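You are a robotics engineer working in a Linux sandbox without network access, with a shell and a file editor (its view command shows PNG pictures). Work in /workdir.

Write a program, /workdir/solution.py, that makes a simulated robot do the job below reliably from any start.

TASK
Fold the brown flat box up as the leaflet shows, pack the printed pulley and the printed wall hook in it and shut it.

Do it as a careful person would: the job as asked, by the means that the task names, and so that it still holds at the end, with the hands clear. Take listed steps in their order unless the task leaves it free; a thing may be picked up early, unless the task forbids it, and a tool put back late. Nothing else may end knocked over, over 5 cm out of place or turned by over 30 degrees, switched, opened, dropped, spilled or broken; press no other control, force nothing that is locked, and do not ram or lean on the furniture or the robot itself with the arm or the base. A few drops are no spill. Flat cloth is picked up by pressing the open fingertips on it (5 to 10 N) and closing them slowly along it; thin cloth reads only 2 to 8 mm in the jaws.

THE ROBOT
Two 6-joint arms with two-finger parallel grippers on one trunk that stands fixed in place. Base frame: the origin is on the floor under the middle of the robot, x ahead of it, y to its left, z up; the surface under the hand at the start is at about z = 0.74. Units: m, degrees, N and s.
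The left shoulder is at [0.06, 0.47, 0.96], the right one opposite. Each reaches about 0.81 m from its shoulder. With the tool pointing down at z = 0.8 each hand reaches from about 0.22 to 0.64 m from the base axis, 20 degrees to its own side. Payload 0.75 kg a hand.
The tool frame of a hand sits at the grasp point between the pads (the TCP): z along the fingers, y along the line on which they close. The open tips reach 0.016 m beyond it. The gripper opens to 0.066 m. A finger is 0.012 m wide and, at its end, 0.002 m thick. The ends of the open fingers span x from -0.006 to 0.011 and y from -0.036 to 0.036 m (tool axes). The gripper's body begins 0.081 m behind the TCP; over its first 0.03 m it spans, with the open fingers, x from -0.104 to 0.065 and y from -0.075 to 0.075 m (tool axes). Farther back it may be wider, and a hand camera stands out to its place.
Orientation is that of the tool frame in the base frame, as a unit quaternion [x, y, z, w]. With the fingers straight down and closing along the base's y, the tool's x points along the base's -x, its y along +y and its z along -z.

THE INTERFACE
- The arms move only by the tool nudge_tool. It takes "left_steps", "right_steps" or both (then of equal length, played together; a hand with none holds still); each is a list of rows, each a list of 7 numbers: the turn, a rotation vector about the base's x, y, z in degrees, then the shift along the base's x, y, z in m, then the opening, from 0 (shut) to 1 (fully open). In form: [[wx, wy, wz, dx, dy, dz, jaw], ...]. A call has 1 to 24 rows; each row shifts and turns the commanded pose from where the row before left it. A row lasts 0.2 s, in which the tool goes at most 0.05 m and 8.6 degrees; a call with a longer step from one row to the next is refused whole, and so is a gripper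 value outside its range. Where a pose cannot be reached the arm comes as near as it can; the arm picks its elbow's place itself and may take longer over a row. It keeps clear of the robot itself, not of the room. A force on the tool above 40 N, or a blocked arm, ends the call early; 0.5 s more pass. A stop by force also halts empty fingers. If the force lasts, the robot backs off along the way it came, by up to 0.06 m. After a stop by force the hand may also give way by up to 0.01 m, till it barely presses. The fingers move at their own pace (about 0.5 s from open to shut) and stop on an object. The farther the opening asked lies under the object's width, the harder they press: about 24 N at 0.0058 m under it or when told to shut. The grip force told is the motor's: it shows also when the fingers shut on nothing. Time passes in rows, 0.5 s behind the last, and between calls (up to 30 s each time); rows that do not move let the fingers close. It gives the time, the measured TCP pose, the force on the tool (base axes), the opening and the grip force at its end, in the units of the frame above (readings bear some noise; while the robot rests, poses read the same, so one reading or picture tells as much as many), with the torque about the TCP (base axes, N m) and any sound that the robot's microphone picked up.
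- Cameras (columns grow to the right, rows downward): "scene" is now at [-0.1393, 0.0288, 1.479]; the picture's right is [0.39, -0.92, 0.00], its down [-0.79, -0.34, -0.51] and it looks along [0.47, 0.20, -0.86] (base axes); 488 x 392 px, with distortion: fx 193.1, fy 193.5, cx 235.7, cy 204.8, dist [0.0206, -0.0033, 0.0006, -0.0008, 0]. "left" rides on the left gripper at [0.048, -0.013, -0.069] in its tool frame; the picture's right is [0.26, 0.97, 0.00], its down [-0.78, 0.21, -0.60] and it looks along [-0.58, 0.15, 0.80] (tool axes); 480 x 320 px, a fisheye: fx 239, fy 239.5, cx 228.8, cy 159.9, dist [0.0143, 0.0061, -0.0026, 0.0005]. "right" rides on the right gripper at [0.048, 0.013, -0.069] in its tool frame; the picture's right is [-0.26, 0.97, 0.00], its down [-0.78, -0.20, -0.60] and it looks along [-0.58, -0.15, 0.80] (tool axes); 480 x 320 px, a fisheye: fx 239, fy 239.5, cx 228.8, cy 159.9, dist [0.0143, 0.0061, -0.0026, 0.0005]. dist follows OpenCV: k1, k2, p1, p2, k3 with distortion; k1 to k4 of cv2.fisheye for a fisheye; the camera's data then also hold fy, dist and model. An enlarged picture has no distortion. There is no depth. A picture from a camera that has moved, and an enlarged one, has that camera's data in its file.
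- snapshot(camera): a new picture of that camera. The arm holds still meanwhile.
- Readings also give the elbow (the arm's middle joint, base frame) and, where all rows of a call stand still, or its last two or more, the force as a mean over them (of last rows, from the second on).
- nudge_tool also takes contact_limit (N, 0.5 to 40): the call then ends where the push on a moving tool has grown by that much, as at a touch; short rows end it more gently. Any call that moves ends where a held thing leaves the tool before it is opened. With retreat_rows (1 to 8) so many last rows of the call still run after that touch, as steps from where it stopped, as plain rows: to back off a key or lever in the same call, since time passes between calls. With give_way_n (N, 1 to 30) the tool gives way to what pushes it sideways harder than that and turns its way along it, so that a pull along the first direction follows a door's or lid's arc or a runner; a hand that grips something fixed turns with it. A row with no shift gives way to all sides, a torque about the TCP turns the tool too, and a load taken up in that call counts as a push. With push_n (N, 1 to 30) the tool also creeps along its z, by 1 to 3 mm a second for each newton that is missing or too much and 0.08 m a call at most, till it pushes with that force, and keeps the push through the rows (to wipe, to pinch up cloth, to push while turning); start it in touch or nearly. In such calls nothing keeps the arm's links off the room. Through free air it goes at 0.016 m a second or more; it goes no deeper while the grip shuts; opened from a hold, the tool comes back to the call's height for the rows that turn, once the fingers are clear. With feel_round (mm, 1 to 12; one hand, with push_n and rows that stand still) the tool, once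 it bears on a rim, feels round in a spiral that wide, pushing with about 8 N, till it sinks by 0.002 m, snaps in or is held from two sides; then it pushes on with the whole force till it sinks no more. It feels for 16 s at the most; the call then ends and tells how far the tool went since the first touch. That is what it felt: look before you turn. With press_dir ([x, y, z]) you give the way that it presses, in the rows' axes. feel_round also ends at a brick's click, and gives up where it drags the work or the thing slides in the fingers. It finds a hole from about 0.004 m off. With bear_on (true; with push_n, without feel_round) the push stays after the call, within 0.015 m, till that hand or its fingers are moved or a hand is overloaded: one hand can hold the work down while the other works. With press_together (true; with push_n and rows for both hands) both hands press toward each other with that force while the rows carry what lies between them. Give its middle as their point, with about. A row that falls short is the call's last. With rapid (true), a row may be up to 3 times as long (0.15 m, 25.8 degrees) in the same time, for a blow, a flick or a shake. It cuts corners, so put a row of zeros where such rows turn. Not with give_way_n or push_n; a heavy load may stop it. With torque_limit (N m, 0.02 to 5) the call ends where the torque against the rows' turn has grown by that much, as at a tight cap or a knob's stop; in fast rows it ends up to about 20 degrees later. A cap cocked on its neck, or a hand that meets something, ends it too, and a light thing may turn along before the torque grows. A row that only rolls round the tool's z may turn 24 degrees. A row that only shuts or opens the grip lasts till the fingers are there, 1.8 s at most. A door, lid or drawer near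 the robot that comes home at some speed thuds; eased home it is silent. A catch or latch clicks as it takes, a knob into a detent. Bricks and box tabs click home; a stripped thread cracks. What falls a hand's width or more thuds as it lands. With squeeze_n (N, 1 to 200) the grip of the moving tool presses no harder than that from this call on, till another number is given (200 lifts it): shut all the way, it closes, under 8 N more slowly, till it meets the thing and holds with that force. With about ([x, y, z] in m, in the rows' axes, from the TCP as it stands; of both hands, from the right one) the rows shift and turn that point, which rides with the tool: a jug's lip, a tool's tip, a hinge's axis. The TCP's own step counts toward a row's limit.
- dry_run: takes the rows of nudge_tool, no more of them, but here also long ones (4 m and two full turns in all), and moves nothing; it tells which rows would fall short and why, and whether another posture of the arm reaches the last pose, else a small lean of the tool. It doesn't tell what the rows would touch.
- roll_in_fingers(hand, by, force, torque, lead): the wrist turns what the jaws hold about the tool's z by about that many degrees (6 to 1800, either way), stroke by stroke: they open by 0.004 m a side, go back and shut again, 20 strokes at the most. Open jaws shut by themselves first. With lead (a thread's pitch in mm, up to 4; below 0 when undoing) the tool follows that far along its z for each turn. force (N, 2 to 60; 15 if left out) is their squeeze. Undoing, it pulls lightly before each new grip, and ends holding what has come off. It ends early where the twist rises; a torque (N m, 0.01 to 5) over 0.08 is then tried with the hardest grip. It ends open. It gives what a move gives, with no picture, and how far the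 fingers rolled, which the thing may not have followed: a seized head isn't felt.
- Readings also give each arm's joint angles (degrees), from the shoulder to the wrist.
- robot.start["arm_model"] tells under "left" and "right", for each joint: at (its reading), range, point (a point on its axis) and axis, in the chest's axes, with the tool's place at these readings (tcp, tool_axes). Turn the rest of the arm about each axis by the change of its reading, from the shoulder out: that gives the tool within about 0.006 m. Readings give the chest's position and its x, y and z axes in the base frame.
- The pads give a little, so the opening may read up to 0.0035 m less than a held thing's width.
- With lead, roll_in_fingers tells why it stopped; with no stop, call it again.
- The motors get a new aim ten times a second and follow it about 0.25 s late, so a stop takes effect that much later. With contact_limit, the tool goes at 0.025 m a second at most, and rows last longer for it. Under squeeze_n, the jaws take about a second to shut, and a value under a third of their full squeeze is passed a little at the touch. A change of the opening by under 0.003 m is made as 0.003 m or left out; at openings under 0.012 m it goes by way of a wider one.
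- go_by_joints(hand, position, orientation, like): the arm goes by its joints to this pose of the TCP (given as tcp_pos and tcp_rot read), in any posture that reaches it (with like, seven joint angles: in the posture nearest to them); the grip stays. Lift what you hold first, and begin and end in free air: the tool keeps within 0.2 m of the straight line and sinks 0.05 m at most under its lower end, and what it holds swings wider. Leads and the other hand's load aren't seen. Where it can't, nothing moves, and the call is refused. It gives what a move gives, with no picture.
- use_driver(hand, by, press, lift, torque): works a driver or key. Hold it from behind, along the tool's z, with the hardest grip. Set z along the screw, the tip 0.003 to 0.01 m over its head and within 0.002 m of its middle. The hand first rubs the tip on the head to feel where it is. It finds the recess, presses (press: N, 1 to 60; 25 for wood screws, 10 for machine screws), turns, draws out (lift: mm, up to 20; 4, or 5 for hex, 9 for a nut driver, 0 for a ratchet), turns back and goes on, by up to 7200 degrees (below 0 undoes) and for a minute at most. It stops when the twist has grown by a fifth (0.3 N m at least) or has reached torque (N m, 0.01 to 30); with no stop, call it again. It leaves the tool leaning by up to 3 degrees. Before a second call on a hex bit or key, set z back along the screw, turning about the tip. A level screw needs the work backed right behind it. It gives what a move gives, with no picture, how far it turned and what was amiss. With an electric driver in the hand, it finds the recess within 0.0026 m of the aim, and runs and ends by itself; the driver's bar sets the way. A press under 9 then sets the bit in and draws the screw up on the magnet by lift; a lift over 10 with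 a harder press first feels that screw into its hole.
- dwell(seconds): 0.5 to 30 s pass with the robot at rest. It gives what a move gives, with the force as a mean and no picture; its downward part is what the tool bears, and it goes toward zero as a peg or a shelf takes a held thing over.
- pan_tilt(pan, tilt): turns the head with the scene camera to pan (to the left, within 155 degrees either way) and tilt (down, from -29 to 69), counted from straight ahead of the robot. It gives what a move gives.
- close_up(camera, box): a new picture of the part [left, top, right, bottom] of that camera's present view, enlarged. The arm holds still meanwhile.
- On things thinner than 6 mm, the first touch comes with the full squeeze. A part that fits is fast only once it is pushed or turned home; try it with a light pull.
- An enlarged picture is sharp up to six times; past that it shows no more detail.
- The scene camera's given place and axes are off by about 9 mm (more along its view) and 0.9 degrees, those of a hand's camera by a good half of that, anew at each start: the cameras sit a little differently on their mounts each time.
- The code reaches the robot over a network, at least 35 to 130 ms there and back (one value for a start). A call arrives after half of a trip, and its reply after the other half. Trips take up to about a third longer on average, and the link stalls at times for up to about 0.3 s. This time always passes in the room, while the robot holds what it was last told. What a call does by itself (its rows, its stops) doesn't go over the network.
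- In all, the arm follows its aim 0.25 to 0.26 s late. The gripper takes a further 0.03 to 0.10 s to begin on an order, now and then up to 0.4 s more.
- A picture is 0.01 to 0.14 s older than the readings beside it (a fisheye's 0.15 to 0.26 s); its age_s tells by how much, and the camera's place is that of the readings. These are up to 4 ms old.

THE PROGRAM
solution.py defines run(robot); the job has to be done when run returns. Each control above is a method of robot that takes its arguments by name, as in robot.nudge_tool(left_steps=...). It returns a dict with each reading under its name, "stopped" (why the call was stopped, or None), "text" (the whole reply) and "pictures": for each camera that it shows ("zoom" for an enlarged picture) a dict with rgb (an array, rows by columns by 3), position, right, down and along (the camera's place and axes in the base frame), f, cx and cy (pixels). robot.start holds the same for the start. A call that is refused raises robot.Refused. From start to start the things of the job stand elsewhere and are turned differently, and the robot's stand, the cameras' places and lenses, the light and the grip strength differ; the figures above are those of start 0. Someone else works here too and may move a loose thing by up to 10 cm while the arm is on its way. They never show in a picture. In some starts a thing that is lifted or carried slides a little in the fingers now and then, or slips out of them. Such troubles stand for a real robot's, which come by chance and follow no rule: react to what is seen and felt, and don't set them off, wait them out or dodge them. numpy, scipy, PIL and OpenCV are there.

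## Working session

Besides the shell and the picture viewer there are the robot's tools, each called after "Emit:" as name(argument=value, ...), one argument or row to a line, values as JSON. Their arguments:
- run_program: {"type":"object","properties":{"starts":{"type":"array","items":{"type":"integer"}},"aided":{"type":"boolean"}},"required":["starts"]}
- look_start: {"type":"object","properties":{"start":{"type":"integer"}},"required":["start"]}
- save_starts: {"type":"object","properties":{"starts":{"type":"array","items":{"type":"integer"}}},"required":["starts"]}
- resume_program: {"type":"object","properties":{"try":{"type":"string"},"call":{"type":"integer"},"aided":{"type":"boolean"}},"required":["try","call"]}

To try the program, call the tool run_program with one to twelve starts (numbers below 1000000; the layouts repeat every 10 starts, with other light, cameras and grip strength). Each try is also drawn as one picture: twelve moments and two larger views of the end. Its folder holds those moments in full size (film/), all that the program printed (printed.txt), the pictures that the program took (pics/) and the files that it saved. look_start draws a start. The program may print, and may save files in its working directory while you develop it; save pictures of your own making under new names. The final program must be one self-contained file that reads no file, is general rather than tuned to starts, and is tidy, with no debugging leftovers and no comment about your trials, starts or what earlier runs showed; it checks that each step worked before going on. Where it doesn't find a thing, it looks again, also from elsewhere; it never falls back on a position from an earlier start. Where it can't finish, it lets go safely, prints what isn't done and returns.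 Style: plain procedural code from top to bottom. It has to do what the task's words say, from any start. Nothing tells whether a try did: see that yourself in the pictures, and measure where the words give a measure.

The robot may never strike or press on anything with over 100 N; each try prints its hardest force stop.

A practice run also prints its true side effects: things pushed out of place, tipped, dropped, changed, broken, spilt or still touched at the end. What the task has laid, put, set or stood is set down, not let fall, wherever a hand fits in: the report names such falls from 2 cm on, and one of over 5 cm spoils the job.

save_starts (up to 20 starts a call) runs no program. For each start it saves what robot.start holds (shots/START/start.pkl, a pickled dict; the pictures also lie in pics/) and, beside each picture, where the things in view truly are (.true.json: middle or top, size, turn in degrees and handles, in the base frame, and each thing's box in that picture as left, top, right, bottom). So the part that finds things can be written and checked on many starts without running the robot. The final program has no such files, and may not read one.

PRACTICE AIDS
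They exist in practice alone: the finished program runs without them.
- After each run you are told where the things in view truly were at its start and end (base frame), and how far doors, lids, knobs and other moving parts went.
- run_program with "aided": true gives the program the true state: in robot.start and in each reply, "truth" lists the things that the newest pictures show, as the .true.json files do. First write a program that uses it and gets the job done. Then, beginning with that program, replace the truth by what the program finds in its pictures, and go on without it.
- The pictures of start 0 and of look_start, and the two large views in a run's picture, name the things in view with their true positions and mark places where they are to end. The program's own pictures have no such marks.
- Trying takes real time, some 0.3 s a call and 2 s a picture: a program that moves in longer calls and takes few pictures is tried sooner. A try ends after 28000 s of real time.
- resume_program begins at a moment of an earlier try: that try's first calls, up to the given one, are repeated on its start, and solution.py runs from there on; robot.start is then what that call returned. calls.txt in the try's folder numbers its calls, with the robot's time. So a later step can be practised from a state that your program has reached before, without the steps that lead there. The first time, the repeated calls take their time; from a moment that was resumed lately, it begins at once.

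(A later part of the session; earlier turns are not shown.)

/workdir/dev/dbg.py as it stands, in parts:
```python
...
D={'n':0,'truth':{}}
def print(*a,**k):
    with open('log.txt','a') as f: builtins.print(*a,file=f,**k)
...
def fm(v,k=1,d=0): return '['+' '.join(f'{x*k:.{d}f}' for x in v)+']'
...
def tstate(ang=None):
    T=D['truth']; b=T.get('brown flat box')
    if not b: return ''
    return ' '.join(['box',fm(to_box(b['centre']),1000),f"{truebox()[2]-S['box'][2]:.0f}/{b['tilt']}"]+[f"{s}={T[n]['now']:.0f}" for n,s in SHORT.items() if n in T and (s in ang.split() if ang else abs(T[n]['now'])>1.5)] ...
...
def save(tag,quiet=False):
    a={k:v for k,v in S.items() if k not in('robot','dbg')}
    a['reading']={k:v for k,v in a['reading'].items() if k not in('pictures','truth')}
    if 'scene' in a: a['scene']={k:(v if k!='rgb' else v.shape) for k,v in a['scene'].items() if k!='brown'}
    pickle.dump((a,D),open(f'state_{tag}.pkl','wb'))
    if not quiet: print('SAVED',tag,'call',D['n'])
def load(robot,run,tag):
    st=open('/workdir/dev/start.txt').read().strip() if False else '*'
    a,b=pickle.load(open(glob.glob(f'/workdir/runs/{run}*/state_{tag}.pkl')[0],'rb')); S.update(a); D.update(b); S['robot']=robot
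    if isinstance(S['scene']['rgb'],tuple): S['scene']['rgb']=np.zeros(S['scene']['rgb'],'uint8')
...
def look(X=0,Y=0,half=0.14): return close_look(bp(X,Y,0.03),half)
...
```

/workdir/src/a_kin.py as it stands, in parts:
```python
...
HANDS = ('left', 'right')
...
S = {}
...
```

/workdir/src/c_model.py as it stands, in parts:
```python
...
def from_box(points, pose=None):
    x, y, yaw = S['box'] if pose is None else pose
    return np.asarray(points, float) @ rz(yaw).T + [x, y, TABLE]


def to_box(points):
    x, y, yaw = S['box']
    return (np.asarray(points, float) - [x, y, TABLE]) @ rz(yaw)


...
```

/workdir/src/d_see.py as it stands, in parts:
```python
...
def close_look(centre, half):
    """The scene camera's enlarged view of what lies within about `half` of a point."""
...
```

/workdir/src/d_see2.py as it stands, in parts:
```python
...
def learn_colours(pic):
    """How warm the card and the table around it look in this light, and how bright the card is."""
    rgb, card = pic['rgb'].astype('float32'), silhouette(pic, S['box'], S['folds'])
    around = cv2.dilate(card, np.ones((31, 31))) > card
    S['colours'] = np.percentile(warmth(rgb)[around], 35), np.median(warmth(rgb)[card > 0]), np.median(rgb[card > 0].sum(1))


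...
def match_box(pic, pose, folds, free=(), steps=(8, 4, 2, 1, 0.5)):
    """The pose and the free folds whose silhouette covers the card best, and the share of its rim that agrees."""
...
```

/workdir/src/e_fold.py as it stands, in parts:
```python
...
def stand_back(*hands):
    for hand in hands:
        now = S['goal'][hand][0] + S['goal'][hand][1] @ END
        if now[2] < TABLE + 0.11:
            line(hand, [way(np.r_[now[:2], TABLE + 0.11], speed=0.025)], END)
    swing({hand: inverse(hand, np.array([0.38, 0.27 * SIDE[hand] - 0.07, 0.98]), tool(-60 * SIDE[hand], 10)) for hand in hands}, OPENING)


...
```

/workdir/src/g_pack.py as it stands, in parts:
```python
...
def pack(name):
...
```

```bash
cd /workdir; cat src/f_lid.py src/g_pack.py dev/dbg.py dev/mk.sh dev/l.sh
```

```text
# ---------------------------------------------------------------- the back wall, the wings and the flap

# Tool axes in the flat blank: fingers along the lid toward the bottom, one on each face of the card.
ALONG_LID = np.array([[-1.0, 0, 0], [0, 0, 1], [0, 1, 0]])


def at_panel(name, folds, point, R, opening=None, tipped=0.0, **options):
    """A waypoint that rides with a panel; the box may be tipped over its front edge."""
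    A, a = panel_frames(folds)[name]
    T, edge = rx(-tipped), np.array([0, 0.078, 0])
    return way(from_box(T @ (A @ point + a - edge) + edge), rz(S['box'][2]) @ T @ A @ R, opening, **options)


def on_front_wall(tipped=0.0, height=0.02, **options):
    return at_panel('bottom', {}, [0, 0.0735, height], tool(0, 0), tipped=tipped, **options)


def take_front_wall():
    above = on_front_wall(height=0.065)
    fly('left', above['p'], above['R'], END, 0.04)
    line('left', [on_front_wall()], END)
    line('left', [way(opening=0)], END, rest=2)


def carry_box(pose):
    """Slide the box by its front wall."""
    start, ways = S['box'], []
    for t in np.linspace(0.25, 1, 4):
        S['box'] = start + t * (np.array(pose) - start)
        ways.append(on_front_wall(speed=0.01))
    line('left', ways + [way(push=-5 * UP)], END, rest=2)


def raise_back():
    """Tip the box so that a finger gets under the lid, and swing the back wall up by it."""
    def under(back, tipped=0.0, depth=0.07, clear=0.0, **options):
        R = rx(0.28 * back) @ ALONG_LID
        tip = np.array([0, depth - 0.308, -clear])
        return at_panel('lid', {'back': back}, tip + R[:, 1] * OPENING / 2, R, OPENING, tipped, **options)

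    line('left', [on_front_wall(t, speed=0.005) for t in (5, 10, 15)], END)
    first = under(0, 15, -0.02, 0.025)
    fly('right', first['p'], first['R'], END, OPENING, 0.16)
    line('right', [under(0, 15, clear=0.025), under(0, 15)], END)
    together({'left': [on_front_wall(t, speed=0.003) for t in (10, 5, 0)] + [way(push=-6 * UP)],
              'right': [under(b, t, speed=0.004) for b, t in ((12, 10), (24, 5), (36, 0))]}, END)
    line('right', [under(b, speed=0.006) for b in range(44, 101, 8)], END)
    wait(6)
    line('right', [under(b) for b in range(92, 51, -8)] + [under(48, clear=0.01), under(48, 0, -0.02, 0.01)], END)
    S['folds'].update(back=44)


def fold_wing(s):
    """Turn a wing in by its faces, so far that it springs back to about a right angle."""
    name = ('far' if s > 0 else 'near') + ' wing'
    R = rz(s * 60) @ ALONG_LID @ rz(90 - 90 * s)

    def grip(angle, out=0.0, opening=None):
        return at_panel(name, {**S['folds'], name: angle}, [s * 0.097, -0.222, THICK / 2] - out * R[:, 2], R, opening)

    start = S['folds'].get(name, 0)
    first = grip(start, 0.04)
    fly('right', first['p'], first['R'], END, OPENING, 0.22)
    line('right', [grip(start), grip(start, opening=0)], END, rest=2)
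    line('right', [grip(a) for a in np.linspace(start + 10, 135, 12)], END)
    line('right', [grip(141)], END, rest=1)
    line('right', [grip(147)], END, rest=1)
    wait(10)
    line('right', [grip(147)], END)
    line('right', [grip(a) for a in (135, 120, 105, 90)] + [grip(86, 0, 0.03), grip(86, 0.04)], END)
    S['folds'][name] = 86


def fold_flap():
    R = rz(-10) @ ALONG_LID

    def grip(angle, out=0.0, opening=None):
        return at_panel('flap', {**S['folds'], 'flap': angle}, [0, -0.288, THICK / 2] - out * R[:, 2], R, opening)

    first = grip(0, 0.04)
    fly('right', first['p'], first['R'], END, OPENING, 0.22)
    line('right', [grip(0), grip(0, opening=0)], END, rest=2)
    line('right', [grip(a) for a in np.linspace(10, 98, 9)], END)
    wait(8)
    line('right', [grip(a) for a in (85, 72, 60)] + [grip(56, opening=0.04), grip(56, 0.04)], END)
    S['folds'].update(flap=56)


def lower_lid():
    """With the left hand on the front wall, the right one pushes the lid over near its hinge till the wings are inside."""
    def behind(back, lid, along, tilt, force=0.0, clear=0.0):
        R = leaned(box_tool(0, 0), (0, -1, 0), tilt)
        A, a = panel_frames({'back': back, 'lid': lid})['lid']
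        tip = from_box(A @ [0, -0.1247 - along, -clear] + a)
        return way(tip - 0.032 * R[:, 1], R, 0.06, force * box_vector(A[:, 2]), 0.008)

    R = box_tool(-90, 55, 180)
    fly('left', from_box([0, 0.075, 0.07]), R, heel(R), OPENING)
    line('left', [way(from_box([0, 0.075, 0.051])), way(push=-7 * UP)], heel(R), rest=1)
    first = behind(40, 0, 0.125, 60, clear=0.025)
    fly('right', first['p'], first['R'], END, first['opening'], 0.2)
    line('right', [behind(*w) for w in ((42, 0, 0.125, 60), (55, 0, 0.11, 58, 0.3), (68, 0, 0.09, 55, 0.6), (80, 0, 0.07, 52, 1),
                                        (90, 0, 0.052, 50, 1.3), (90, 15, 0.05, 48, 2.5), (90, 30, 0.05, 46, 2.5))], END)
    line('right', [behind(90, 42, 0.05, 44, 2.5)], END, rest=1)
    line('right', [behind(90, 52, 0.05, 42, 3)], END, rest=1)
    line('right', [behind(90, 62, 0.05, 40, 3)], END, rest=1)
    line('left', [way(from_box([0, 0.075, 0.053])), way(from_box([0, 0.13, 0.06]))], heel(R))


def tuck_flap():
    """One finger of the left hand bears the lid down while the other bends the flap in behind the front wall."""
    def straddle(lid, flap, force=0.0, above=0.0, down=1.0):
        frames = panel_frames({'back': 89, 'lid': lid, 'flap': flap})
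        top, front = (frames[name][0] @ [0, y, 0] + frames[name][1] for name, y in (('lid', -0.2376), ('flap', -0.2946)))
        lean = np.degrees(np.arctan2(top[2] - front[2], front[1] - top[1]))
        return way(from_box((top + front) / 2 + above * UP), leaned(box_tool(0, 0), (0, 1, 0), lean), np.linalg.norm(top - front),
                   box_vector([0, -force, -down]), 0.005)

    def on_top(lid, lean, down):
        R = leaned(box_tool(0, 0), (0, 1, 0), lean)
        top = on_panel('lid', [0, -0.2376, 0], {'back': 90, 'lid': lid})
        return way(top + 0.03 * R[:, 1], R, 0.06, -down * UP, 0.005)

    first = straddle(62, 54, 0, 0.03, 0)
    fly('left', first['p'], first['R'], END, first['opening'], 0.16)
    line('left', [straddle(62, 54, 0, 0, 0), straddle(66, 58, 0.3)], END, rest=1)
    line('left', [straddle(66, 70, 1.5), straddle(67, 85, 3), straddle(69, 103, 4.5)], END, rest=1)
    line('left', [straddle(74, 103, 4), straddle(78, 100, 3.5)], END, rest=1)
    line('left', [on_top(80, 20, 1.5), on_top(90, 0, 3)], END, rest=1)
    line('left', [on_top(90, 0, 9)], END, rest=1)
    stand_back('right')
    wait(10)
    line('left', [on_top(90, 0, 0), on_top(80, 0, 0)], END)
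    stand_back('left')


# ---------------------------------------------------------------- packing

def comfort(hand, p, R, point=END):
    """How many degrees the arm's joints keep from their limits and from the stretched arm."""
    q = joints_for(hand, p, R, point)
    return min(joint_margin(q), q[2] - 32)


def part_grip(name, part, hand, tilt, flip):
    """The tool's axes, and the fingertips' place for an opening, that grip a part with the fingers tilted outward."""
    _, (u, v), width = PARTS[name]
    middle = part['place'] + rz(part['yaw']) @ [u, part['mirror'] * v, PART_HEIGHT / 2]
    R = tool(heading(middle - SHOULDER[hand]), tilt)
    if name == 'wall hook':
        across = unit(np.cross(R[:, 2], rz(part['yaw'])[:, 0]))
        R = np.column_stack([np.cross(across, R[:, 2]), across, R[:, 2]])
    R = R @ rz(flip)

    def place(opening):
        height = TABLE + 0.004 + abs(R[2, 1]) * opening / 2 + 0.006 * abs(R[2, 0])
        return middle + R[:, 2] * (height - middle[2]) / R[2, 2]

    return R, place


def place_in_box(name, part, hand, R, p):
    """The best of the ways to set a part that is held like this down in its half of the bottom: comfort, place, axes."""
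    options = []
    for side in (1, -1):
        if name == 'pulley':
            spin, spot = S['box'][2] + 90 * side - heading(R[:, 1]), (-0.03, -0.003)
        else:
            spin, spot = S['box'][2] + 90 * side - part['yaw'], (0.025 if side * part['mirror'] < 0 else 0.037, -0.004 - 0.014 * side)
        grip = part['place'] + rz(part['yaw']) @ [PARTS[name][1][0], part['mirror'] * PARTS[name][1][1], 0]
        p1, R1 = from_box([*spot, THICK]) + rz(spin) @ (p - grip), rz(spin) @ R
        wrist = abs(joints_for(hand, p1, R1, END)[5] - joints_for(hand, p, R, END)[5])
        options.append((min(comfort(hand, p1 + z * UP, R1) for z in (0, 0.07)) - wrist / 100, p1, R1))
    return max(options, key=lambda option: option[0])


def plan_grip(name, part):
    """The hand, tilt and roll that reach a part with the most upright fingers."""
    for tilt in range(0, 56, 5):
        options = []
        for hand in HANDS:
            for flip in (0, 180):
                R, place = part_grip(name, part, hand, tilt, flip)
                ease = min(comfort(hand, place(0) - back * R[:, 2], R) for back in (0, 0.06))
                if tilt <= 15:
                    ease = min(ease, place_in_box(name, part, hand, R, place(0))[0] + 2)
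                options.append((min(ease, 10) - 2 * (R[2, 0] > 0.3) - abs(joints_for(hand, place(0), R, END)[5]) / 200, hand, flip))
        ease, hand, flip = max(options)
        if ease > 3:
            return hand, tilt, flip
    raise Failed('the %s lies out of reach' % name)


def holding(hand, name):
    width = PARTS[name][2]
    return S['reading'][hand + '_grasp_force'] > 3 and 0.4 * width < gap(hand) < width + 0.015


def grip_part(name, part, hand, tilt, flip):
    """Look again from close by, then close the fingers on the part. Tells where it was gripped, or None."""
    width = PARTS[name][2]
    opening = min(width + 0.03, OPENING)
    R, place = part_grip(name, part, hand, tilt, flip)
    fly(hand, place(opening) - 0.06 * R[:, 2], R, END, OPENING, 0.2)
    line(hand, [way()], END, rest=2)
    again = fit_part(name, take(hand), part['place'], 0.03)
    if again['fit'] < 0.45 or np.linalg.norm(again['place'] - part['place']) > 0.02:
        return None
    if again['fit'] > 0.7 and np.cos(np.radians(again['yaw'] - part['yaw'])) > 0.9:
        part = again
    R, place = part_grip(name, part, hand, tilt, flip)
    line(hand, [way(place(opening) - 0.04 * R[:, 2], R, opening), way(place(opening), speed=0.006)], END, rest=1)
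    line(hand, [way(place(width + 0.008), opening=width + 0.004, speed=0.005), way(opening=0)], END, rest=2)
    return (part, R, place(width + 0.008)) if holding(hand, name) else None


def release(hand, name):
    p, R, _ = S['goal'][hand]
    line(hand, [way(opening=min(max(gap(hand), PARTS[name][2]) + 0.012, OPENING), speed=0.004)], END, rest=1)
    line(hand, [way(p + R @ END + 0.07 * UP)], END)


def in_box(name, part):
    """Whether the part lies on the bottom, clear of where the wings and the flap come down."""
    outline = np.column_stack([PARTS[name][0] * [1, part['mirror']], 0 * PARTS[name][0][:, 0]])
    x, y, _ = to_box(part['place'] + outline @ rz(part['yaw']).T).T
    return np.abs(x).max() < 0.074 and -0.076 < y.min() and y.max() < 0.06


def pack(name):
    set_down = False
    for _ in range(8):
        part = find_part(name)
        if part is None:
            raise Failed('the %s was not found' % name)
        if set_down and in_box(name, part):
            return
        set_down = False
        hand, tilt, flip = plan_grip(name, part)
        gripped = grip_part(name, part, hand, tilt, flip)
        if gripped:
            part, R, p = gripped
            if tilt > 15:
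                line(hand, [way(p + [0.585, 0.22 * SIDE[hand], TABLE] - part['place'])], END, rest=1)
            else:
                _, p1, R1 = place_in_box(name, part, hand, R, p)
                line(hand, [way(p + 0.075 * UP)], END)
                if holding(hand, name):
                    swing({hand: joints_for(hand, p1 + 0.072 * UP, R1, END)})
                if holding(hand, name):
                    line(hand, [way(p1 + 0.02 * UP), way(p1, push=-1.5 * UP, speed=0.005)], END, rest=2)
                    set_down = holding(hand, name)
        release(hand, name)
        stand_back(hand)
    raise Failed('the %s could not be put in the box' % name)

# ======== development aids
import builtins, pickle, glob, time
np.set_printoptions(precision=4,suppress=True,linewidth=200)
D={'n':0,'truth':{}}
def print(*a,**k):
    with open('log.txt','a') as f: builtins.print(*a,file=f,**k)
_note=note
def note(r):
    D['n']+=1
    for t in r.get('truth',[]): D['truth'][t['name'].replace('brown flat box ','')]=t
    if 'clock' in r:
        extra=[l for l in r['text'].split('\n') if not l.startswith(('clock','left_','right_','chest','head pan','left joints allow','right joints allow'))]
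        if extra: print('   !',D['n'],[e[:90] for e in extra])
    return _note(r)
SHORT={'right side':'sN','left side':'sF','right front ear':'fN','left front ear':'fF','right back ear':'bN','left back ear':'bF','front wall':'F','wall top':'T','inner wall':'I','back wall':'B','lid':'L','right lid wing':'wN','left lid wing':'wF','lid flap':'P'}
def fm(v,k=1,d=0): return '['+' '.join(f'{x*k:.{d}f}' for x in v)+']'
def truebox():
    b=D['truth']['brown flat box']; return np.array([*b['centre'][:2],(b['yaw'])%360-180])
def tstate(ang=None):
    T=D['truth']; b=T.get('brown flat box')
    if not b: return ''
    return ' '.join(['box',fm(to_box(b['centre']),1000),f"{truebox()[2]-S['box'][2]:.0f}/{b['tilt']}"]+[f"{s}={T[n]['now']:.0f}" for n,s in SHORT.items() if n in T and (s in ang.split() if ang else abs(T[n]['now'])>1.5)])
def show(h,tag='',ang=None,point=TIP):
    save(D['n'],True); p,R,_=S['goal'][h]; t=tip_at(h,point)
    print(D['n'],tag,h[0],'tip',fm(to_box(t),1000),'err',fm(to_box(t)-to_box(p+R@point),1000),'F',fm(np.array(S['reading'][h+'_force'])@rz(S['box'][2])),tstate(ang))
def save(tag,quiet=False):
    a={k:v for k,v in S.items() if k not in('robot','dbg')}
    a['reading']={k:v for k,v in a['reading'].items() if k not in('pictures','truth')}
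    if 'scene' in a: a['scene']={k:(v if k!='rgb' else v.shape) for k,v in a['scene'].items() if k!='brown'}
    pickle.dump((a,D),open(f'state_{tag}.pkl','wb'))
    if not quiet: print('SAVED',tag,'call',D['n'])
def load(robot,run,tag):
    st=open('/workdir/dev/start.txt').read().strip() if False else '*'
    a,b=pickle.load(open(glob.glob(f'/workdir/runs/{run}*/state_{tag}.pkl')[0],'rb')); S.update(a); D.update(b); S['robot']=robot
    if isinstance(S['scene']['rgb'],tuple): S['scene']['rgb']=np.zeros(S['scene']['rgb'],'uint8')
bp=lambda *p: from_box(p)
def look(X=0,Y=0,half=0.14): return close_look(bp(X,Y,0.03),half)
def bR(az,tilt,lean=0,roll=0):
    return rz(S['box'][2]) @ ry(lean) @ tool(az,tilt,roll)
def goto(hand,p,R,point=TIP,opening=None):
    swing({hand:joints_for(hand,p,R,point)},opening)

import sys as _sys
def where(skip=('line','attempt','wait','play','swing','where','_w','report','run','<module>','<lambda>')):
    f=_sys._getframe(1); out=[]
    while f:
        if f.f_code.co_name in globals() and f.f_code.co_name not in skip: out.append((f.f_code.co_name,f.f_lineno-f.f_code.co_firstlineno))
        f=f.f_back
    return out
_line,_wait,_locate,_standback=line,wait,locate,stand_back
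def _changes():
    T=D['truth']; b=T.get('brown flat box'); last=D.setdefault('last',{})
    if not b: return ''
    o=[]
    for n,s in SHORT.items():
        if n in T and s in D.get('ang','').split(): last[s]=T[n]['now']; o.append(f"{s}={last[s]:.1f}")
        elif n in T and abs(T[n]['now']-last.get(s,0))>1.5: last[s]=T[n]['now']; o.append(f"{s}={last[s]:.0f}")
    return ' '.join(['box',fm(to_box(b['centre']),1000),f"{(truebox()[2]-S['box'][2]+180)%360-180:.0f}/{b['tilt']:.0f}"]+o)
def line(hand,ways,point=TIP,rest=0,**o):
    t=_line(hand,ways,point,rest,**o); w=where() or [('run',0)]
    if not S.get('offline'):
        save(D['n'],True)
        if w[0][0] not in D.get('quiet',('fly','stand_back','let_go')):
            p,R,_=S['goal'][hand]; a=tip_at(hand,point); r=S['reading']
            print(D['n'],'%s:%d'%w[0],hand[0],fm(to_box(a),1000),'e',fm(to_box(a)-to_box(p+R@point),1000),'F',fm(np.array(r[hand+'_force'])@rz(S['box'][2])),f"g{gap(hand)*1000:.0f}/{r[hand+'_grasp_force']:.0f}",_changes())
            if D.get('film') and w[0][0] in D['film']: look(*D.get('at',(0,0,0.16)))
    return t
def locate(*a,**k):
    r=_locate(*a,**k) if not S.get('offline') else 999
    if not S.get('offline'): save(D['n'],True); print(D['n'],'located',fm(S['box'],1,3),r,tstate(),'t=%.0f'%S['reading']['clock'])
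    return r
#!/bin/bash
cd /workdir; cat src/*.py dev/dbg.py - > solution.py
#!/bin/bash
cd /workdir; d=$(ls -d runs/* | tail -1); echo $d; cat $d/log.txt | cut -c1-260; python3 dev/sheet.py l "${1:-:}" ${2:-4} ${3:-1} >/dev/null 2>&1
```

```bash
cd /workdir; ls runs | tail -8; cat runs/044*/log.txt | cut -c1-200 | head -30; cat dev/sheet.py dev/off.py; sed -n 1,90p dev/geo.py; cat dev/t7.py
```

```text
037_start6
038_start6
039_start6
040_start6
041_start6
042_start6
043_start6
044_start6
349 carry_box:6 l [2 74 20] e [2 0 -0] F [6 -5 15] g8/22 box [6 1 1] 0/0 B=40.3 L=-0.3 wN=85.3 wF=83.5 P=-1.4
352 fold_flap:8 r [0 -233 142] e [0 1 -1] F [-10 -0 2] g2/22 box [6 1 1] 0/0 B=42.0 L=-0.2 wN=85.3 wF=83.5 P=-0.0
353 fold_flap:9 r [1 -204 143] e [1 -1 0] F [-14 -15 3] g2/22 box [6 1 1] 0/0 B=40.3 L=2.9 wN=85.3 wF=83.5 P=96.2
355 fold_flap:11 r [-7 -210 189] e [0 0 0] F [-1 -1 -9] g40/0 box [6 1 1] 0/0 B=40.7 L=0.1 wN=85.3 wF=83.5 P=56.3
357 carry_box:6 l [-1 71 19] e [-1 -3 -1] F [4 -10 16] g8/22 box [3 -2 1] 0/0 B=40.4 L=-0.0 wN=85.3 wF=83.5 P=56.3
358 run:0 l [1 73 67] e [1 -1 -3] F [0 1 -9] g40/0 box [3 -1 1] 0/0 T=81 B=40.3 L=-0.1 wN=85.3 wF=83.5 P=56.2
362 lower_lid:10 l [1 77 47] e [1 2 -4] F [3 -1 13] g66/0 box [3 -1 1] 0/0 B=40.3 L=-0.1 wN=85.3 wF=83.5 P=56.2
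367 lower_lid:13 r [1 -76 71] e [1 -1 0] F [-13 -13 5] g60/0 box [3 -1 3] 0/1 bN=90 bF=90 B=90.6 L=30.7 wN=85.3 wF=83.4 P=56.2
369 lower_lid:15 r [2 -69 64] e [2 -2 -1] F [-13 -12 6] g60/0 box [3 -1 3] 0/1 B=90.6 L=44.0 wN=85.3 wF=85.0 P=56.0
371 lower_lid:16 r [1 -65 58] e [1 -3 -2] F [-13 -13 6] g60/0 box [3 -1 2] 0/0 B=90.6 L=54.2 wN=86.9 wF=86.9 P=56.0
373 lower_lid:17 r [1 -61 51] e [1 -3 -3] F [-12 -12 7] g60/0 box [3 -1 2] 0/0 B=90.6 L=66.1 wN=87.2 wF=87.2 P=56.0
375 lower_lid:18 l [2 129 61] e [2 -1 1] F [11 -6 -11] g66/0 box [1 2 1] 0/0 B=90.5 L=65.9 wN=87.2 wF=87.2 P=55.4
380 tuck_flap:16 l [-1 50 94] e [-1 -0 -3] F [15 -19 -1] g52/0 box [1 3 1] 0/0 B=90.5 L=67.2 wN=87.2 wF=87.2 P=56.7
382 tuck_flap:17 l [0 42 86] e [0 -2 1] F [9 -6 -4] g38/2 box [2 1 1] 0/0 B=85.3 L=75.1 wN=87.3 wF=87.3 P=102.4
384 tuck_flap:18 l [0 46 68] e [0 -2 2] F [1 2 6] g37/0 box [3 -0 1] 0/0 B=86.3 L=82.4 wN=87.4 wF=87.4 P=100.9
386 tuck_flap:19 l [0 67 49] e [0 0 -2] F [-10 13 4] g60/0 box [2 4 1] 0/0 B=87.5 L=92.9 wN=87.7 wF=87.7 P=86.7
388 tuck_flap:20 l [-1 69 45] e [-1 3 -6] F [1 -1 15] g60/0 box [0 5 1] 0/0 B=88.8 L=93.9 wN=87.8 wF=87.8 P=86.1
393 tuck_flap:23 l [0 65 67] e [0 1 -4] F [0 0 -8] g60/0 box [1 6 1] 0/0 B=87.8 L=94.9 wN=87.8 wF=87.8 P=84.9
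box [1 6 1] 0/0 sN=90 sF=90 fN=90 fF=90 bN=90 bF=90 F=90 T=81 I=98 B=88 L=95 wN=88 wF=88 P=85
import sys,glob,os
from PIL import Image,ImageDraw
import numpy as np
run=sorted(glob.glob('/workdir/runs/*'))[-1] if sys.argv[1]=='l' else glob.glob(f'/workdir/runs/{int(sys.argv[1]):03d}_*')[0]
fs=[f for f in sorted(glob.glob(run+'/pics/*.png')) if not os.path.basename(f).startswith('000')]
sel=sys.argv[2] if len(sys.argv)>2 else ':'
fs=eval(f'fs[{sel}]') if ':' in sel else [fs[int(i)] for i in sel.split(',')]
c=int(sys.argv[3]) if len(sys.argv)>3 else min(4,len(fs))
sc=float(sys.argv[4]) if len(sys.argv)>4 else 1
w,h=int(488*sc),int(392*sc)
W=Image.new('RGB',(w*c,h*((len(fs)+c-1)//c)))
for i,f in enumerate(fs):
    im=Image.open(f).convert('RGB'); a=np.array(im)/255.; a=np.clip(a/np.percentile(a,99.5),0,1)**0.7; im=Image.fromarray((a*255).astype('uint8'))
    k=min(w/im.width,h/im.height); im=im.resize((int(im.width*k),int(im.height*k)),Image.LANCZOS)
    ImageDraw.Draw(im).text((3,3),os.path.basename(f)[:-4],fill=(255,255,0))
    W.paste(im,((i%c)*w,(i//c)*h))
W.save('/tmp/all.png'); print(run,len(fs))
import sys,json,glob
exec(''.join(open(f).read() for f in sorted(glob.glob('/workdir/src/*.py')))+open('/workdir/dev/dbg.py').read())
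from PIL import Image
print=builtins.print
def getpic(f):
    p=json.load(open(f[:-4]+'.json')); p={k:(np.array(v) if isinstance(v,list) else v) for k,v in p.items()}
    p['rgb']=np.array(Image.open(f).convert('RGB')); return p
def bright(a):
    a=a/255.; return np.ascontiguousarray((np.clip(a/np.percentile(a,99.5),0,1)**0.7*255).astype('uint8'))
def sheet(ims,c=4,f='/tmp/all.png'):
    h=max(i.shape[0] for i in ims); w=max(i.shape[1] for i in ims); W=np.zeros((h*((len(ims)+c-1)//c),w*min(c,len(ims)),3),'uint8')
    for k,i in enumerate(ims): W[k//c*h:k//c*h+i.shape[0],k%c*w:k%c*w+i.shape[1]]=i
    Image.fromarray(W).save(f)
# offline kinematic checker: records the tracks instead of sending them
exec(open('/workdir/dev/off.py').read())
from scipy.spatial import ConvexHull
import itertools
def boxpts(x,y,z): return np.array(list(itertools.product(x,y,z)),float)
def pieces(hand,g):
    out={}
    for s in (1,-1):
        pts=np.vstack([boxpts((-.003,.0085),(g/2,g/2+.002),(.016,)),boxpts((-.028,.032),(g/2,g/2+.028),(-.05,)),boxpts((-.028,.032),(g/2,g/2+.028),(-.075,))])
        out['fing%+d'%s]=pts*[1,s,1]
    c=0.013*(1 if hand=='right' else -1)
    out['rail']=boxpts((-.02,.032),(-.075,.075),(-.105,-.075)); out['motor']=boxpts((-.035,.035),(-.04,.04),(-.13,-.095))
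    out['brack']=boxpts((-.105,-.03),(-.022,.022),(-.14,-.083)); out['cam']=boxpts((.035,.065),(c-.015,c+.015),(-.095,-.062))
    out['wrist']=boxpts((-.03,.03),(-.03,.03),(-.23,-.13))
    return out
def edgepts(P,step=0.006):
    H=ConvexHull(P); E={tuple(sorted((t[i],t[(i+1)%3]))) for t in H.simplices for i in range(3)}
    return np.vstack([np.linspace(P[a],P[b],2+int(np.linalg.norm(P[a]-P[b])/step)) for a,b in E]),np.unique(H.equations.round(6),axis=0)
_c={}
def body(hand,q,g):
    key=(hand,round(g,3))
    if key not in _c: _c[key]={k:edgepts(v) for k,v in pieces(hand,key[1]).items()}
    p,R=forward(hand,q); out={k:(pts@R.T+p,np.c_[eq[:,:3]@R.T,eq[:,3]-eq[:,:3]@R.T@p]) for k,(pts,eq) in _c[key].items()}
    if 'fore' not in _c: _c['fore']=edgepts(boxpts((-.3,-.03),(-.035,.035),(-.03,.03)),0.015)
    F=rz(q[0])@ry(q[1]+q[2]-90); w=p-TOOL_LENGTH*R[:,2]; pts,eq=_c['fore']
    out['fore']=(pts@F.T+w,np.c_[eq[:,:3]@F.T,eq[:,3]-eq[:,:3]@F.T@w])
    return out
def sd(a,b): return min((a[0]@b[1][:,:3].T+b[1][:,3]).max(1).min(),(b[0]@a[1][:,:3].T+a[1][:,3]).max(1).min())
def closest(A,B):
    return min((sd(a,b),ka,kb) for ka,a in A.items() for kb,b in B.items())
_p={n:edgepts(np.array([[x,y,z] for x,y in v[3] for z in (0,THICK)])) for n,v in PANELS.items()}
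def boxbody(folds,pose=None,names=None):
    pose=folds.get('pose',S['box']); out={}
    for n,(A,a) in panel_frames(folds).items():
        if names and n not in names: continue
        R=rz(pose[2])@A; p=from_box(a,pose); pts,eq=_p[n]
        out[n]=(pts@R.T+p,np.c_[eq[:,:3]@R.T,eq[:,3]-eq[:,:3]@R.T@p])
    return out
PLAT={'plat':edgepts(boxpts((-.1,.212),(-.7,.7),(.76,.812)),0.02)}
REC=[]; YIELD=YIELD*0
def play(tracks,rest=0,**o):
    for i in range(max(len(t) for t in tracks.values())):
        for h,t in tracks.items(): S['aim'][h],S['opening'][h]=t[min(i,len(t)-1)]
        REC.append((dict(S['aim']),dict(S['opening']),dict(S['folds'],pose=S['box'].copy()),(list(tracks)[0][0] if len(tracks)==1 else 'b')+' '+S.get('tag','')+'>'.join('%s:%d'%w for w in where()[::-1][:S.get('depth',1)])))
    for h in HANDS:
        p,R=forward(h,S['aim'][h]) if h not in S['goal'] or not S['goal'][h][2].any() else S['goal'][h][:2]
        S['reading'].update({h+'_tcp_pos':p,h+'_tcp_rot':Rotation.from_matrix(R).as_quat(),h+'_finger_gap':S['opening'][h],h+'_grasp_force':10,h+'_force':np.zeros(3)})
    return 'click'
def learn_command(*a): pass
def wait(*a): pass
def show(*a,**k): pass
def reset(pose,folds={}):
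    S.clear(); REC.clear()
    S.update(reading={},aim={},goal={},opening=dict.fromkeys(HANDS,OPENING),folds=dict(folds),zero={h:np.zeros(6) for h in HANDS},box=np.array(pose,float),offline=True)
    for h in HANDS: hold_joints(h,park_joints(h))
    play({h:[(S['aim'][h],OPENING)] for h in HANDS})
def margins():
    return {h:min((joint_margin(r[0][h]),int(np.argmin(np.minimum(r[0][h]-JOINT_LOW,JOINT_HIGH-r[0][h])))) for r in REC) for h in HANDS}
def report(step=1,lim=0.015):
    res={}
    for i,(q,g,folds,tag) in enumerate(REC[::step]):
        B={h:body(h,q[h],g[h]) for h in HANDS}; X=boxbody(folds)
        items={'hh':closest(B['left'],B['right'])}
        for h in HANDS:
            nf={k:v for k,v in B[h].items() if not k.startswith('fing')}
            items[h[0]+'box']=closest(nf,X); items[h[0]+'plat']=closest(B[h],PLAT)
            items[h[0]+'table']=min((v[0][:,2].min()-TABLE,k) for k,v in nf.items())
            if tag[0] not in (h[0],'b'): items[h[0]+'fing']=closest({k:v for k,v in B[h].items() if k.startswith('fing')},{k:v for k,v in X.items() if k not in ('bottom','lid')})
            m=np.minimum(q[h]-JOINT_LOW,JOINT_HIGH-q[h]); items[h[0]+'joint']=(m.min()/1000,'j%d'%m.argmin())
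        for k,v in items.items():
            if (tag,k) not in res or v[0]<res[tag,k][0]: res[tag,k]=(*v,i*step)
    for tag in dict.fromkeys(t for t,_ in res):
        o=' | '.join(f"{k} {v[0]*1000:.0f} {' '.join(map(str,v[1:]))}" for (t,k),v in res.items() if t==tag and v[0]<(0.005 if 'joint' in k else lim))
        if o: print(' ',tag,o)
    print('rows',len(REC))
def draw(i,az=-150,el=30,scale=1300,size=(480,400),folds=None):
    q,g,f,tag=REC[i]; polys=[]
    V=np.array([[np.sin(np.radians(-az)),np.cos(np.radians(az)),0],[0,0,0],[0,0,0]],float); d=-np.array([np.cos(np.radians(az))*np.cos(np.radians(el)),np.sin(np.radians(az))*np.cos(np.radians(el)),np.sin(np.radians(el))])
    V[2]=d; V[0]=unit(np.cross(d,UP)); V[1]=np.cross(d,V[0]); V=V@rz(S['box'][2]).T; c=from_box([0,-0.03,0.08])
    im=np.full((size[1],size[0],3),230,'uint8'); zb=np.full(im.shape[:2],9.)
    yy,xx=np.mgrid[:size[1],:size[0]]; O=c+((xx-size[0]/2)[...,None]*V[0]+(yy-size[1]/2)[...,None]*V[1])/scale
    for col,B in (((90,90,200),body('left',q['left'],g['left'])),((90,160,90),body('right',q['right'],g['right'])),((220,170,110),boxbody(folds or f))):
        for k,(pts,eq) in B.items():
            uv=(pts-c)@V[:2].T*scale+np.array(size)/2; u0,v0=np.clip(uv.min(0).astype(int)-1,0,size); u1,v1=np.clip(uv.max(0).astype(int)+2,0,size)
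            if u1<=u0 or v1<=v0: continue
            den=eq[:,:3]@V[2]; den[abs(den)<1e-9]=1e-9; t=-(O[v0:v1,u0:u1]@eq[:,:3].T+eq[:,3])/den
            tin=np.where(den<0,t,-9); hit=(tin.max(2)<np.where(den>0,t,9).min(2))&(tin.max(2)<zb[v0:v1,u0:u1])
            sh=0.55+0.45*np.abs(eq[:,:3]@unit([0.3,0.5,0.8]))[tin.argmax(2)]
            im[v0:v1,u0:u1][hit]=(sh[hit][:,None]*col).astype('uint8'); zb[v0:v1,u0:u1][hit]=tin.max(2)[hit]
    cv2.putText(im,f'{i} {tag}',(4,14),0,0.45,(0,0,0)); return im
exec(open('/workdir/dev/geo.py').read())
def attempt(label,pose,folds,f,step=3,lim=0.012):
    reset(pose,folds); print(label,pose)
    try: f()
    except Failed as e: print('  FAIL',e,REC[-1][3])
    report(step,lim)
if __name__=='__main__':
  for pose in ((0.43,-0.06,-10),(0.43,-0.07,0),(0.425,-0.05,-20)):
    attempt('sides',pose,{},lambda:(fold_side(-1),fold_side(1)))
    attempt('back ears',pose,{'near side':81,'far side':81},lambda:fold_ears('right'))
  F={'near side':81,'far side':81,'near back ear':90,'far back ear':90}
  for pose in ((0.42,0.03,0),(0.42,0.03,10)):
    attempt('front',pose,F,lambda:(fold_ears('left'),fold_front()))
```

```bash
cd /workdir; dev/mk.sh <<'EOF'
def run(robot):
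    load(robot,'044_start6',358)
    D['film']=[]; D['ang']=''
    S['folds'].update(back=41)
    stand_back(*HANDS)
    pic=close_look(from_box([0,-0.06,0.03]),0.22)
    learn_colours(pic); print(S['colours'])
    print(match_box(pic,S['box'],S['folds'],('back',)),tstate())
    for name in ('pulley','wall hook'):
        pack(name)
        print(name,'done',S['reading']['clock'])
        look(0,0,0.2)
    for n,t in D['truth'].items():
        if 'pulley' in n or 'hook' in n: print(n,fm(to_box(t['centre']),1000),t.get('yaw'),t.get('tilt'))
    save(D['n'])
EOF
```

```text
(no output)
```

Emit:
resume_program(
  try="044_start6",
  call=358,
  aided=true,
)

```text
start 6: the program crashed; ended at 801 s after 46 calls; force stops 0; side effects: none; picture: runs/045_start6/film.png
truly, at the start (base frame, m): brown flat box middle [0.434, 0.014, 0.741], turned 170.0 degrees; printed pulley middle [0.653, 0.134, 0.749], turned 99.0 degrees; brown flat box inside top [0.434, 0.012, 0.743], turned 170.0 degrees; printed wall hook middle [0.566, -0.216, 0.749], turned -100.0 degrees; brown flat box lid middle [0.4, -0.18, 0.741], turned to 0.0 degrees (shut 90.0, open 0.0); brown flat box lid flap middle [0.384, -0.269, 0.741], turned to 0.0 degrees (shut 90.0, open 0.0); brown flat box right lid wing middle [0.306, -0.166, 0.741], turned to 0.0 degrees (shut 90.0, open 0.0); planet gear middle [0.385, 0.695, 0.752], turned 101.0 degrees; brown flat box left lid wing middle [0.494, -0.199, 0.741], turned to 0.0 degrees (shut 90.0, open 0.0); brown flat box back wall middle [0.417, -0.086, 0.741], turned to -0.0 degrees (shut 90.0, open 0.0); planet gear middle [0.41, 0.772, 0.752], turned 112.0 degrees; brown flat box right back ear middle [0.313, -0.067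, 0.741], turned to 0.0 degrees (shut 90.0, open 0.0); brown flat box left back ear middle [0.521, -0.103, 0.741], turned to 0.0 degrees (shut 90.0, open 0.0); sun gear middle [0.385, 0.535, 0.769], turned -83.0 degrees; brown flat box right side middle [0.33, 0.032, 0.741], turned to -0.0 degrees (shut 90.0, open 0.0); ring gear middle [0.56, 0.715, 0.748], turned -90.0 degrees
truly, at the end (base frame, m): brown flat box middle [0.423, 0.029, 0.741], turned -175.0 degrees; printed pulley middle [0.392, 0.024, 0.752], turned 139.0 degrees; brown flat box inside top [0.423, 0.027, 0.743], turned -175.0 degrees; printed wall hook middle [0.566, -0.216, 0.749], turned -100.0 degrees; brown flat box lid flap middle [0.443, -0.191, 0.884], turned to 56.2 degrees (shut 90.0, open 0.0); brown flat box wall top middle [0.417, 0.102, 0.79], turned to 81.0 degrees (shut 90.0, open 0.0); brown flat box front wall middle [0.416, 0.105, 0.766], turned to 89.5 degrees (shut 90.0, open 0.0); brown flat box inner wall middle [0.417, 0.098, 0.767], turned to 98.1 degrees (shut 90.0, open 0.0); brown flat box left front ear middle [0.469, 0.106, 0.766], turned to 89.6 degrees (shut 90.0, open 0.0); brown flat box right lid wing middle [0.359, -0.136, 0.835], turned to 85.3 degrees (shut 90.0, open 0.0); brown flat box lid middle [0.438, -0.139, 0.819], turned to -0.1 degrees (shut 90.0, open 0.0); folded teal t-shirt middle [0.392, -0.515, 0.771], turned -89.0 degrees; brown flat box right side middle [0.342, 0.021, 0.766], turned to 89.2 degrees (shut 90.0, open 0.0); folded teal t-shirt middle [0.395, -0.511, 0.75], turned -91.0 degrees; gear crank middle [0.445, 0.372, 0.754], turned -90.0 degrees; brown flat box left side middle [0.505, 0.036, 0.766], turned to 89.2 degrees (shut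 90.0, open 0.0)
truly, parts that move: brown flat box lid turns from 90 (shut) to 0 (open) degrees: 0 at the start, -0.3 to 2.9 on the way, -0.1 at the end; brown flat box lid flap turns from 90 (shut) to 0 (open) degrees: 0 at the start, -1.4 to 96.8 on the way, 56.2 at the end; brown flat box right lid wing turns from 90 (shut) to 0 (open) degrees: 0 at the start, 0 to 85.3 on the way, 85.3 at the end; brown flat box left lid wing turns from 90 (shut) to 0 (open) degrees: 0 at the start, 0 to 83.5 on the way, 83.5 at the end; brown flat box back wall turns from 90 (shut) to 0 (open) degrees: -0 at the start, -0 to 40.7 on the way, 40.3 at the end; brown flat box right back ear turns from 90 (shut) to 0 (open) degrees: 0 at the start, 0 to 85.3 on the way, 85.2 at the end; brown flat box left back ear turns from 90 (shut) to 0 (open) degrees: 0 at the start, 0 to 85.5 on the way, 85.2 at the end; brown flat box right side turns from 90 (shut) to 0 (open) degrees: -0 at the start, -0 to 89.3 on the way, 89.2 at the end
Traceback (most recent call last):
  File "solution.py", line 1342, in run
    pack(name)
    ~~~~^^^^^^
  File "solution.py", line 1240, in pack
    raise Failed('the %s was not found' % name)
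<run_path>.Failed: the wall hook was not found
```

```bash
cd /workdir; dev/l.sh : 4 1
```

```text
runs/045_start6
(np.float32(0.041884817), np.float32(0.17991632), np.float32(190.0))
(array([0.422 , 0.0265, 5.    ]), {'back': np.float64(41.0)}, np.float32(0.8714247)) box [3 -1 1] 0/0 sN=89 sF=89 fN=90 fF=90 bN=85 bF=85 F=90 T=81 I=98 B=40 wN=85 wF=84 P=56
366 grip_part:6 l [216 96 60] e [1 -1 1] F [4 -3 6] g66/0 box [3 -1 1] 0/0 T=81
368 grip_part:13 l [239 80 10] e [2 -2 3] F [-23 16 5] g66/0 box [3 -1 1] 0/0
369 grip_part:14 l [239 81 10] e [2 -1 3] F [-15 10 4] g48/22 box [3 -1 1] 0/0
370 pack:14 l [184 172 10] e [2 -2 3] F [15 -9 -5] g48/22 box [3 -1 1] 0/0
371 release:2 l [184 173 10] e [2 -1 3] F [12 -7 -5] g62/0 box [3 -1 1] 0/0
372 release:3 l [184 175 75] e [2 1 -2] F [1 0 -9] g62/0 box [3 -1 1] 0/0
379 grip_part:6 l [185 172 63] e [2 0 -1] F [-4 2 4] g66/0 box [3 -1 1] 0/0
381 release:2 l [185 173 62] e [2 0 -2] F [-5 2 5] g66/0 box [3 -1 1] 0/0
382 release:3 l [185 173 134] e [2 1 -0] F [-21 12 -1] g66/0 box [3 -1 1] 0/0
388 grip_part:6 l [148 101 64] e [1 0 0] F [3 -2 5] g66/0 box [3 -1 1] 0/0
390 grip_part:13 l [153 99 6] e [2 -1 2] F [-15 11 4] g66/0 box [3 -1 1] 0/0
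391 grip_part:14 l [154 98 6] e [3 -2 2] F [1 -1 5] g48/22 box [3 -1 1] 0/0
392 pack:17 l [152 101 73] e [1 1 -7] F [1 -1 -8] g48/22 box [3 -1 1] 0/0
394 pack:21 l [-29 -3 11] e [0 0 3] F [-10 17 10] g48/22 box [3 -1 1] 0/0
395 release:2 l [-28 -5 12] e [1 -2 4] F [2 -5 -4] g62/0 box [3 -1 1] 0/0
396 release:3 l [-29 -3 74] e [0 -0 -4] F [0 0 -9] g62/0 box [3 -1 1] 0/0
pulley done 800.1
```

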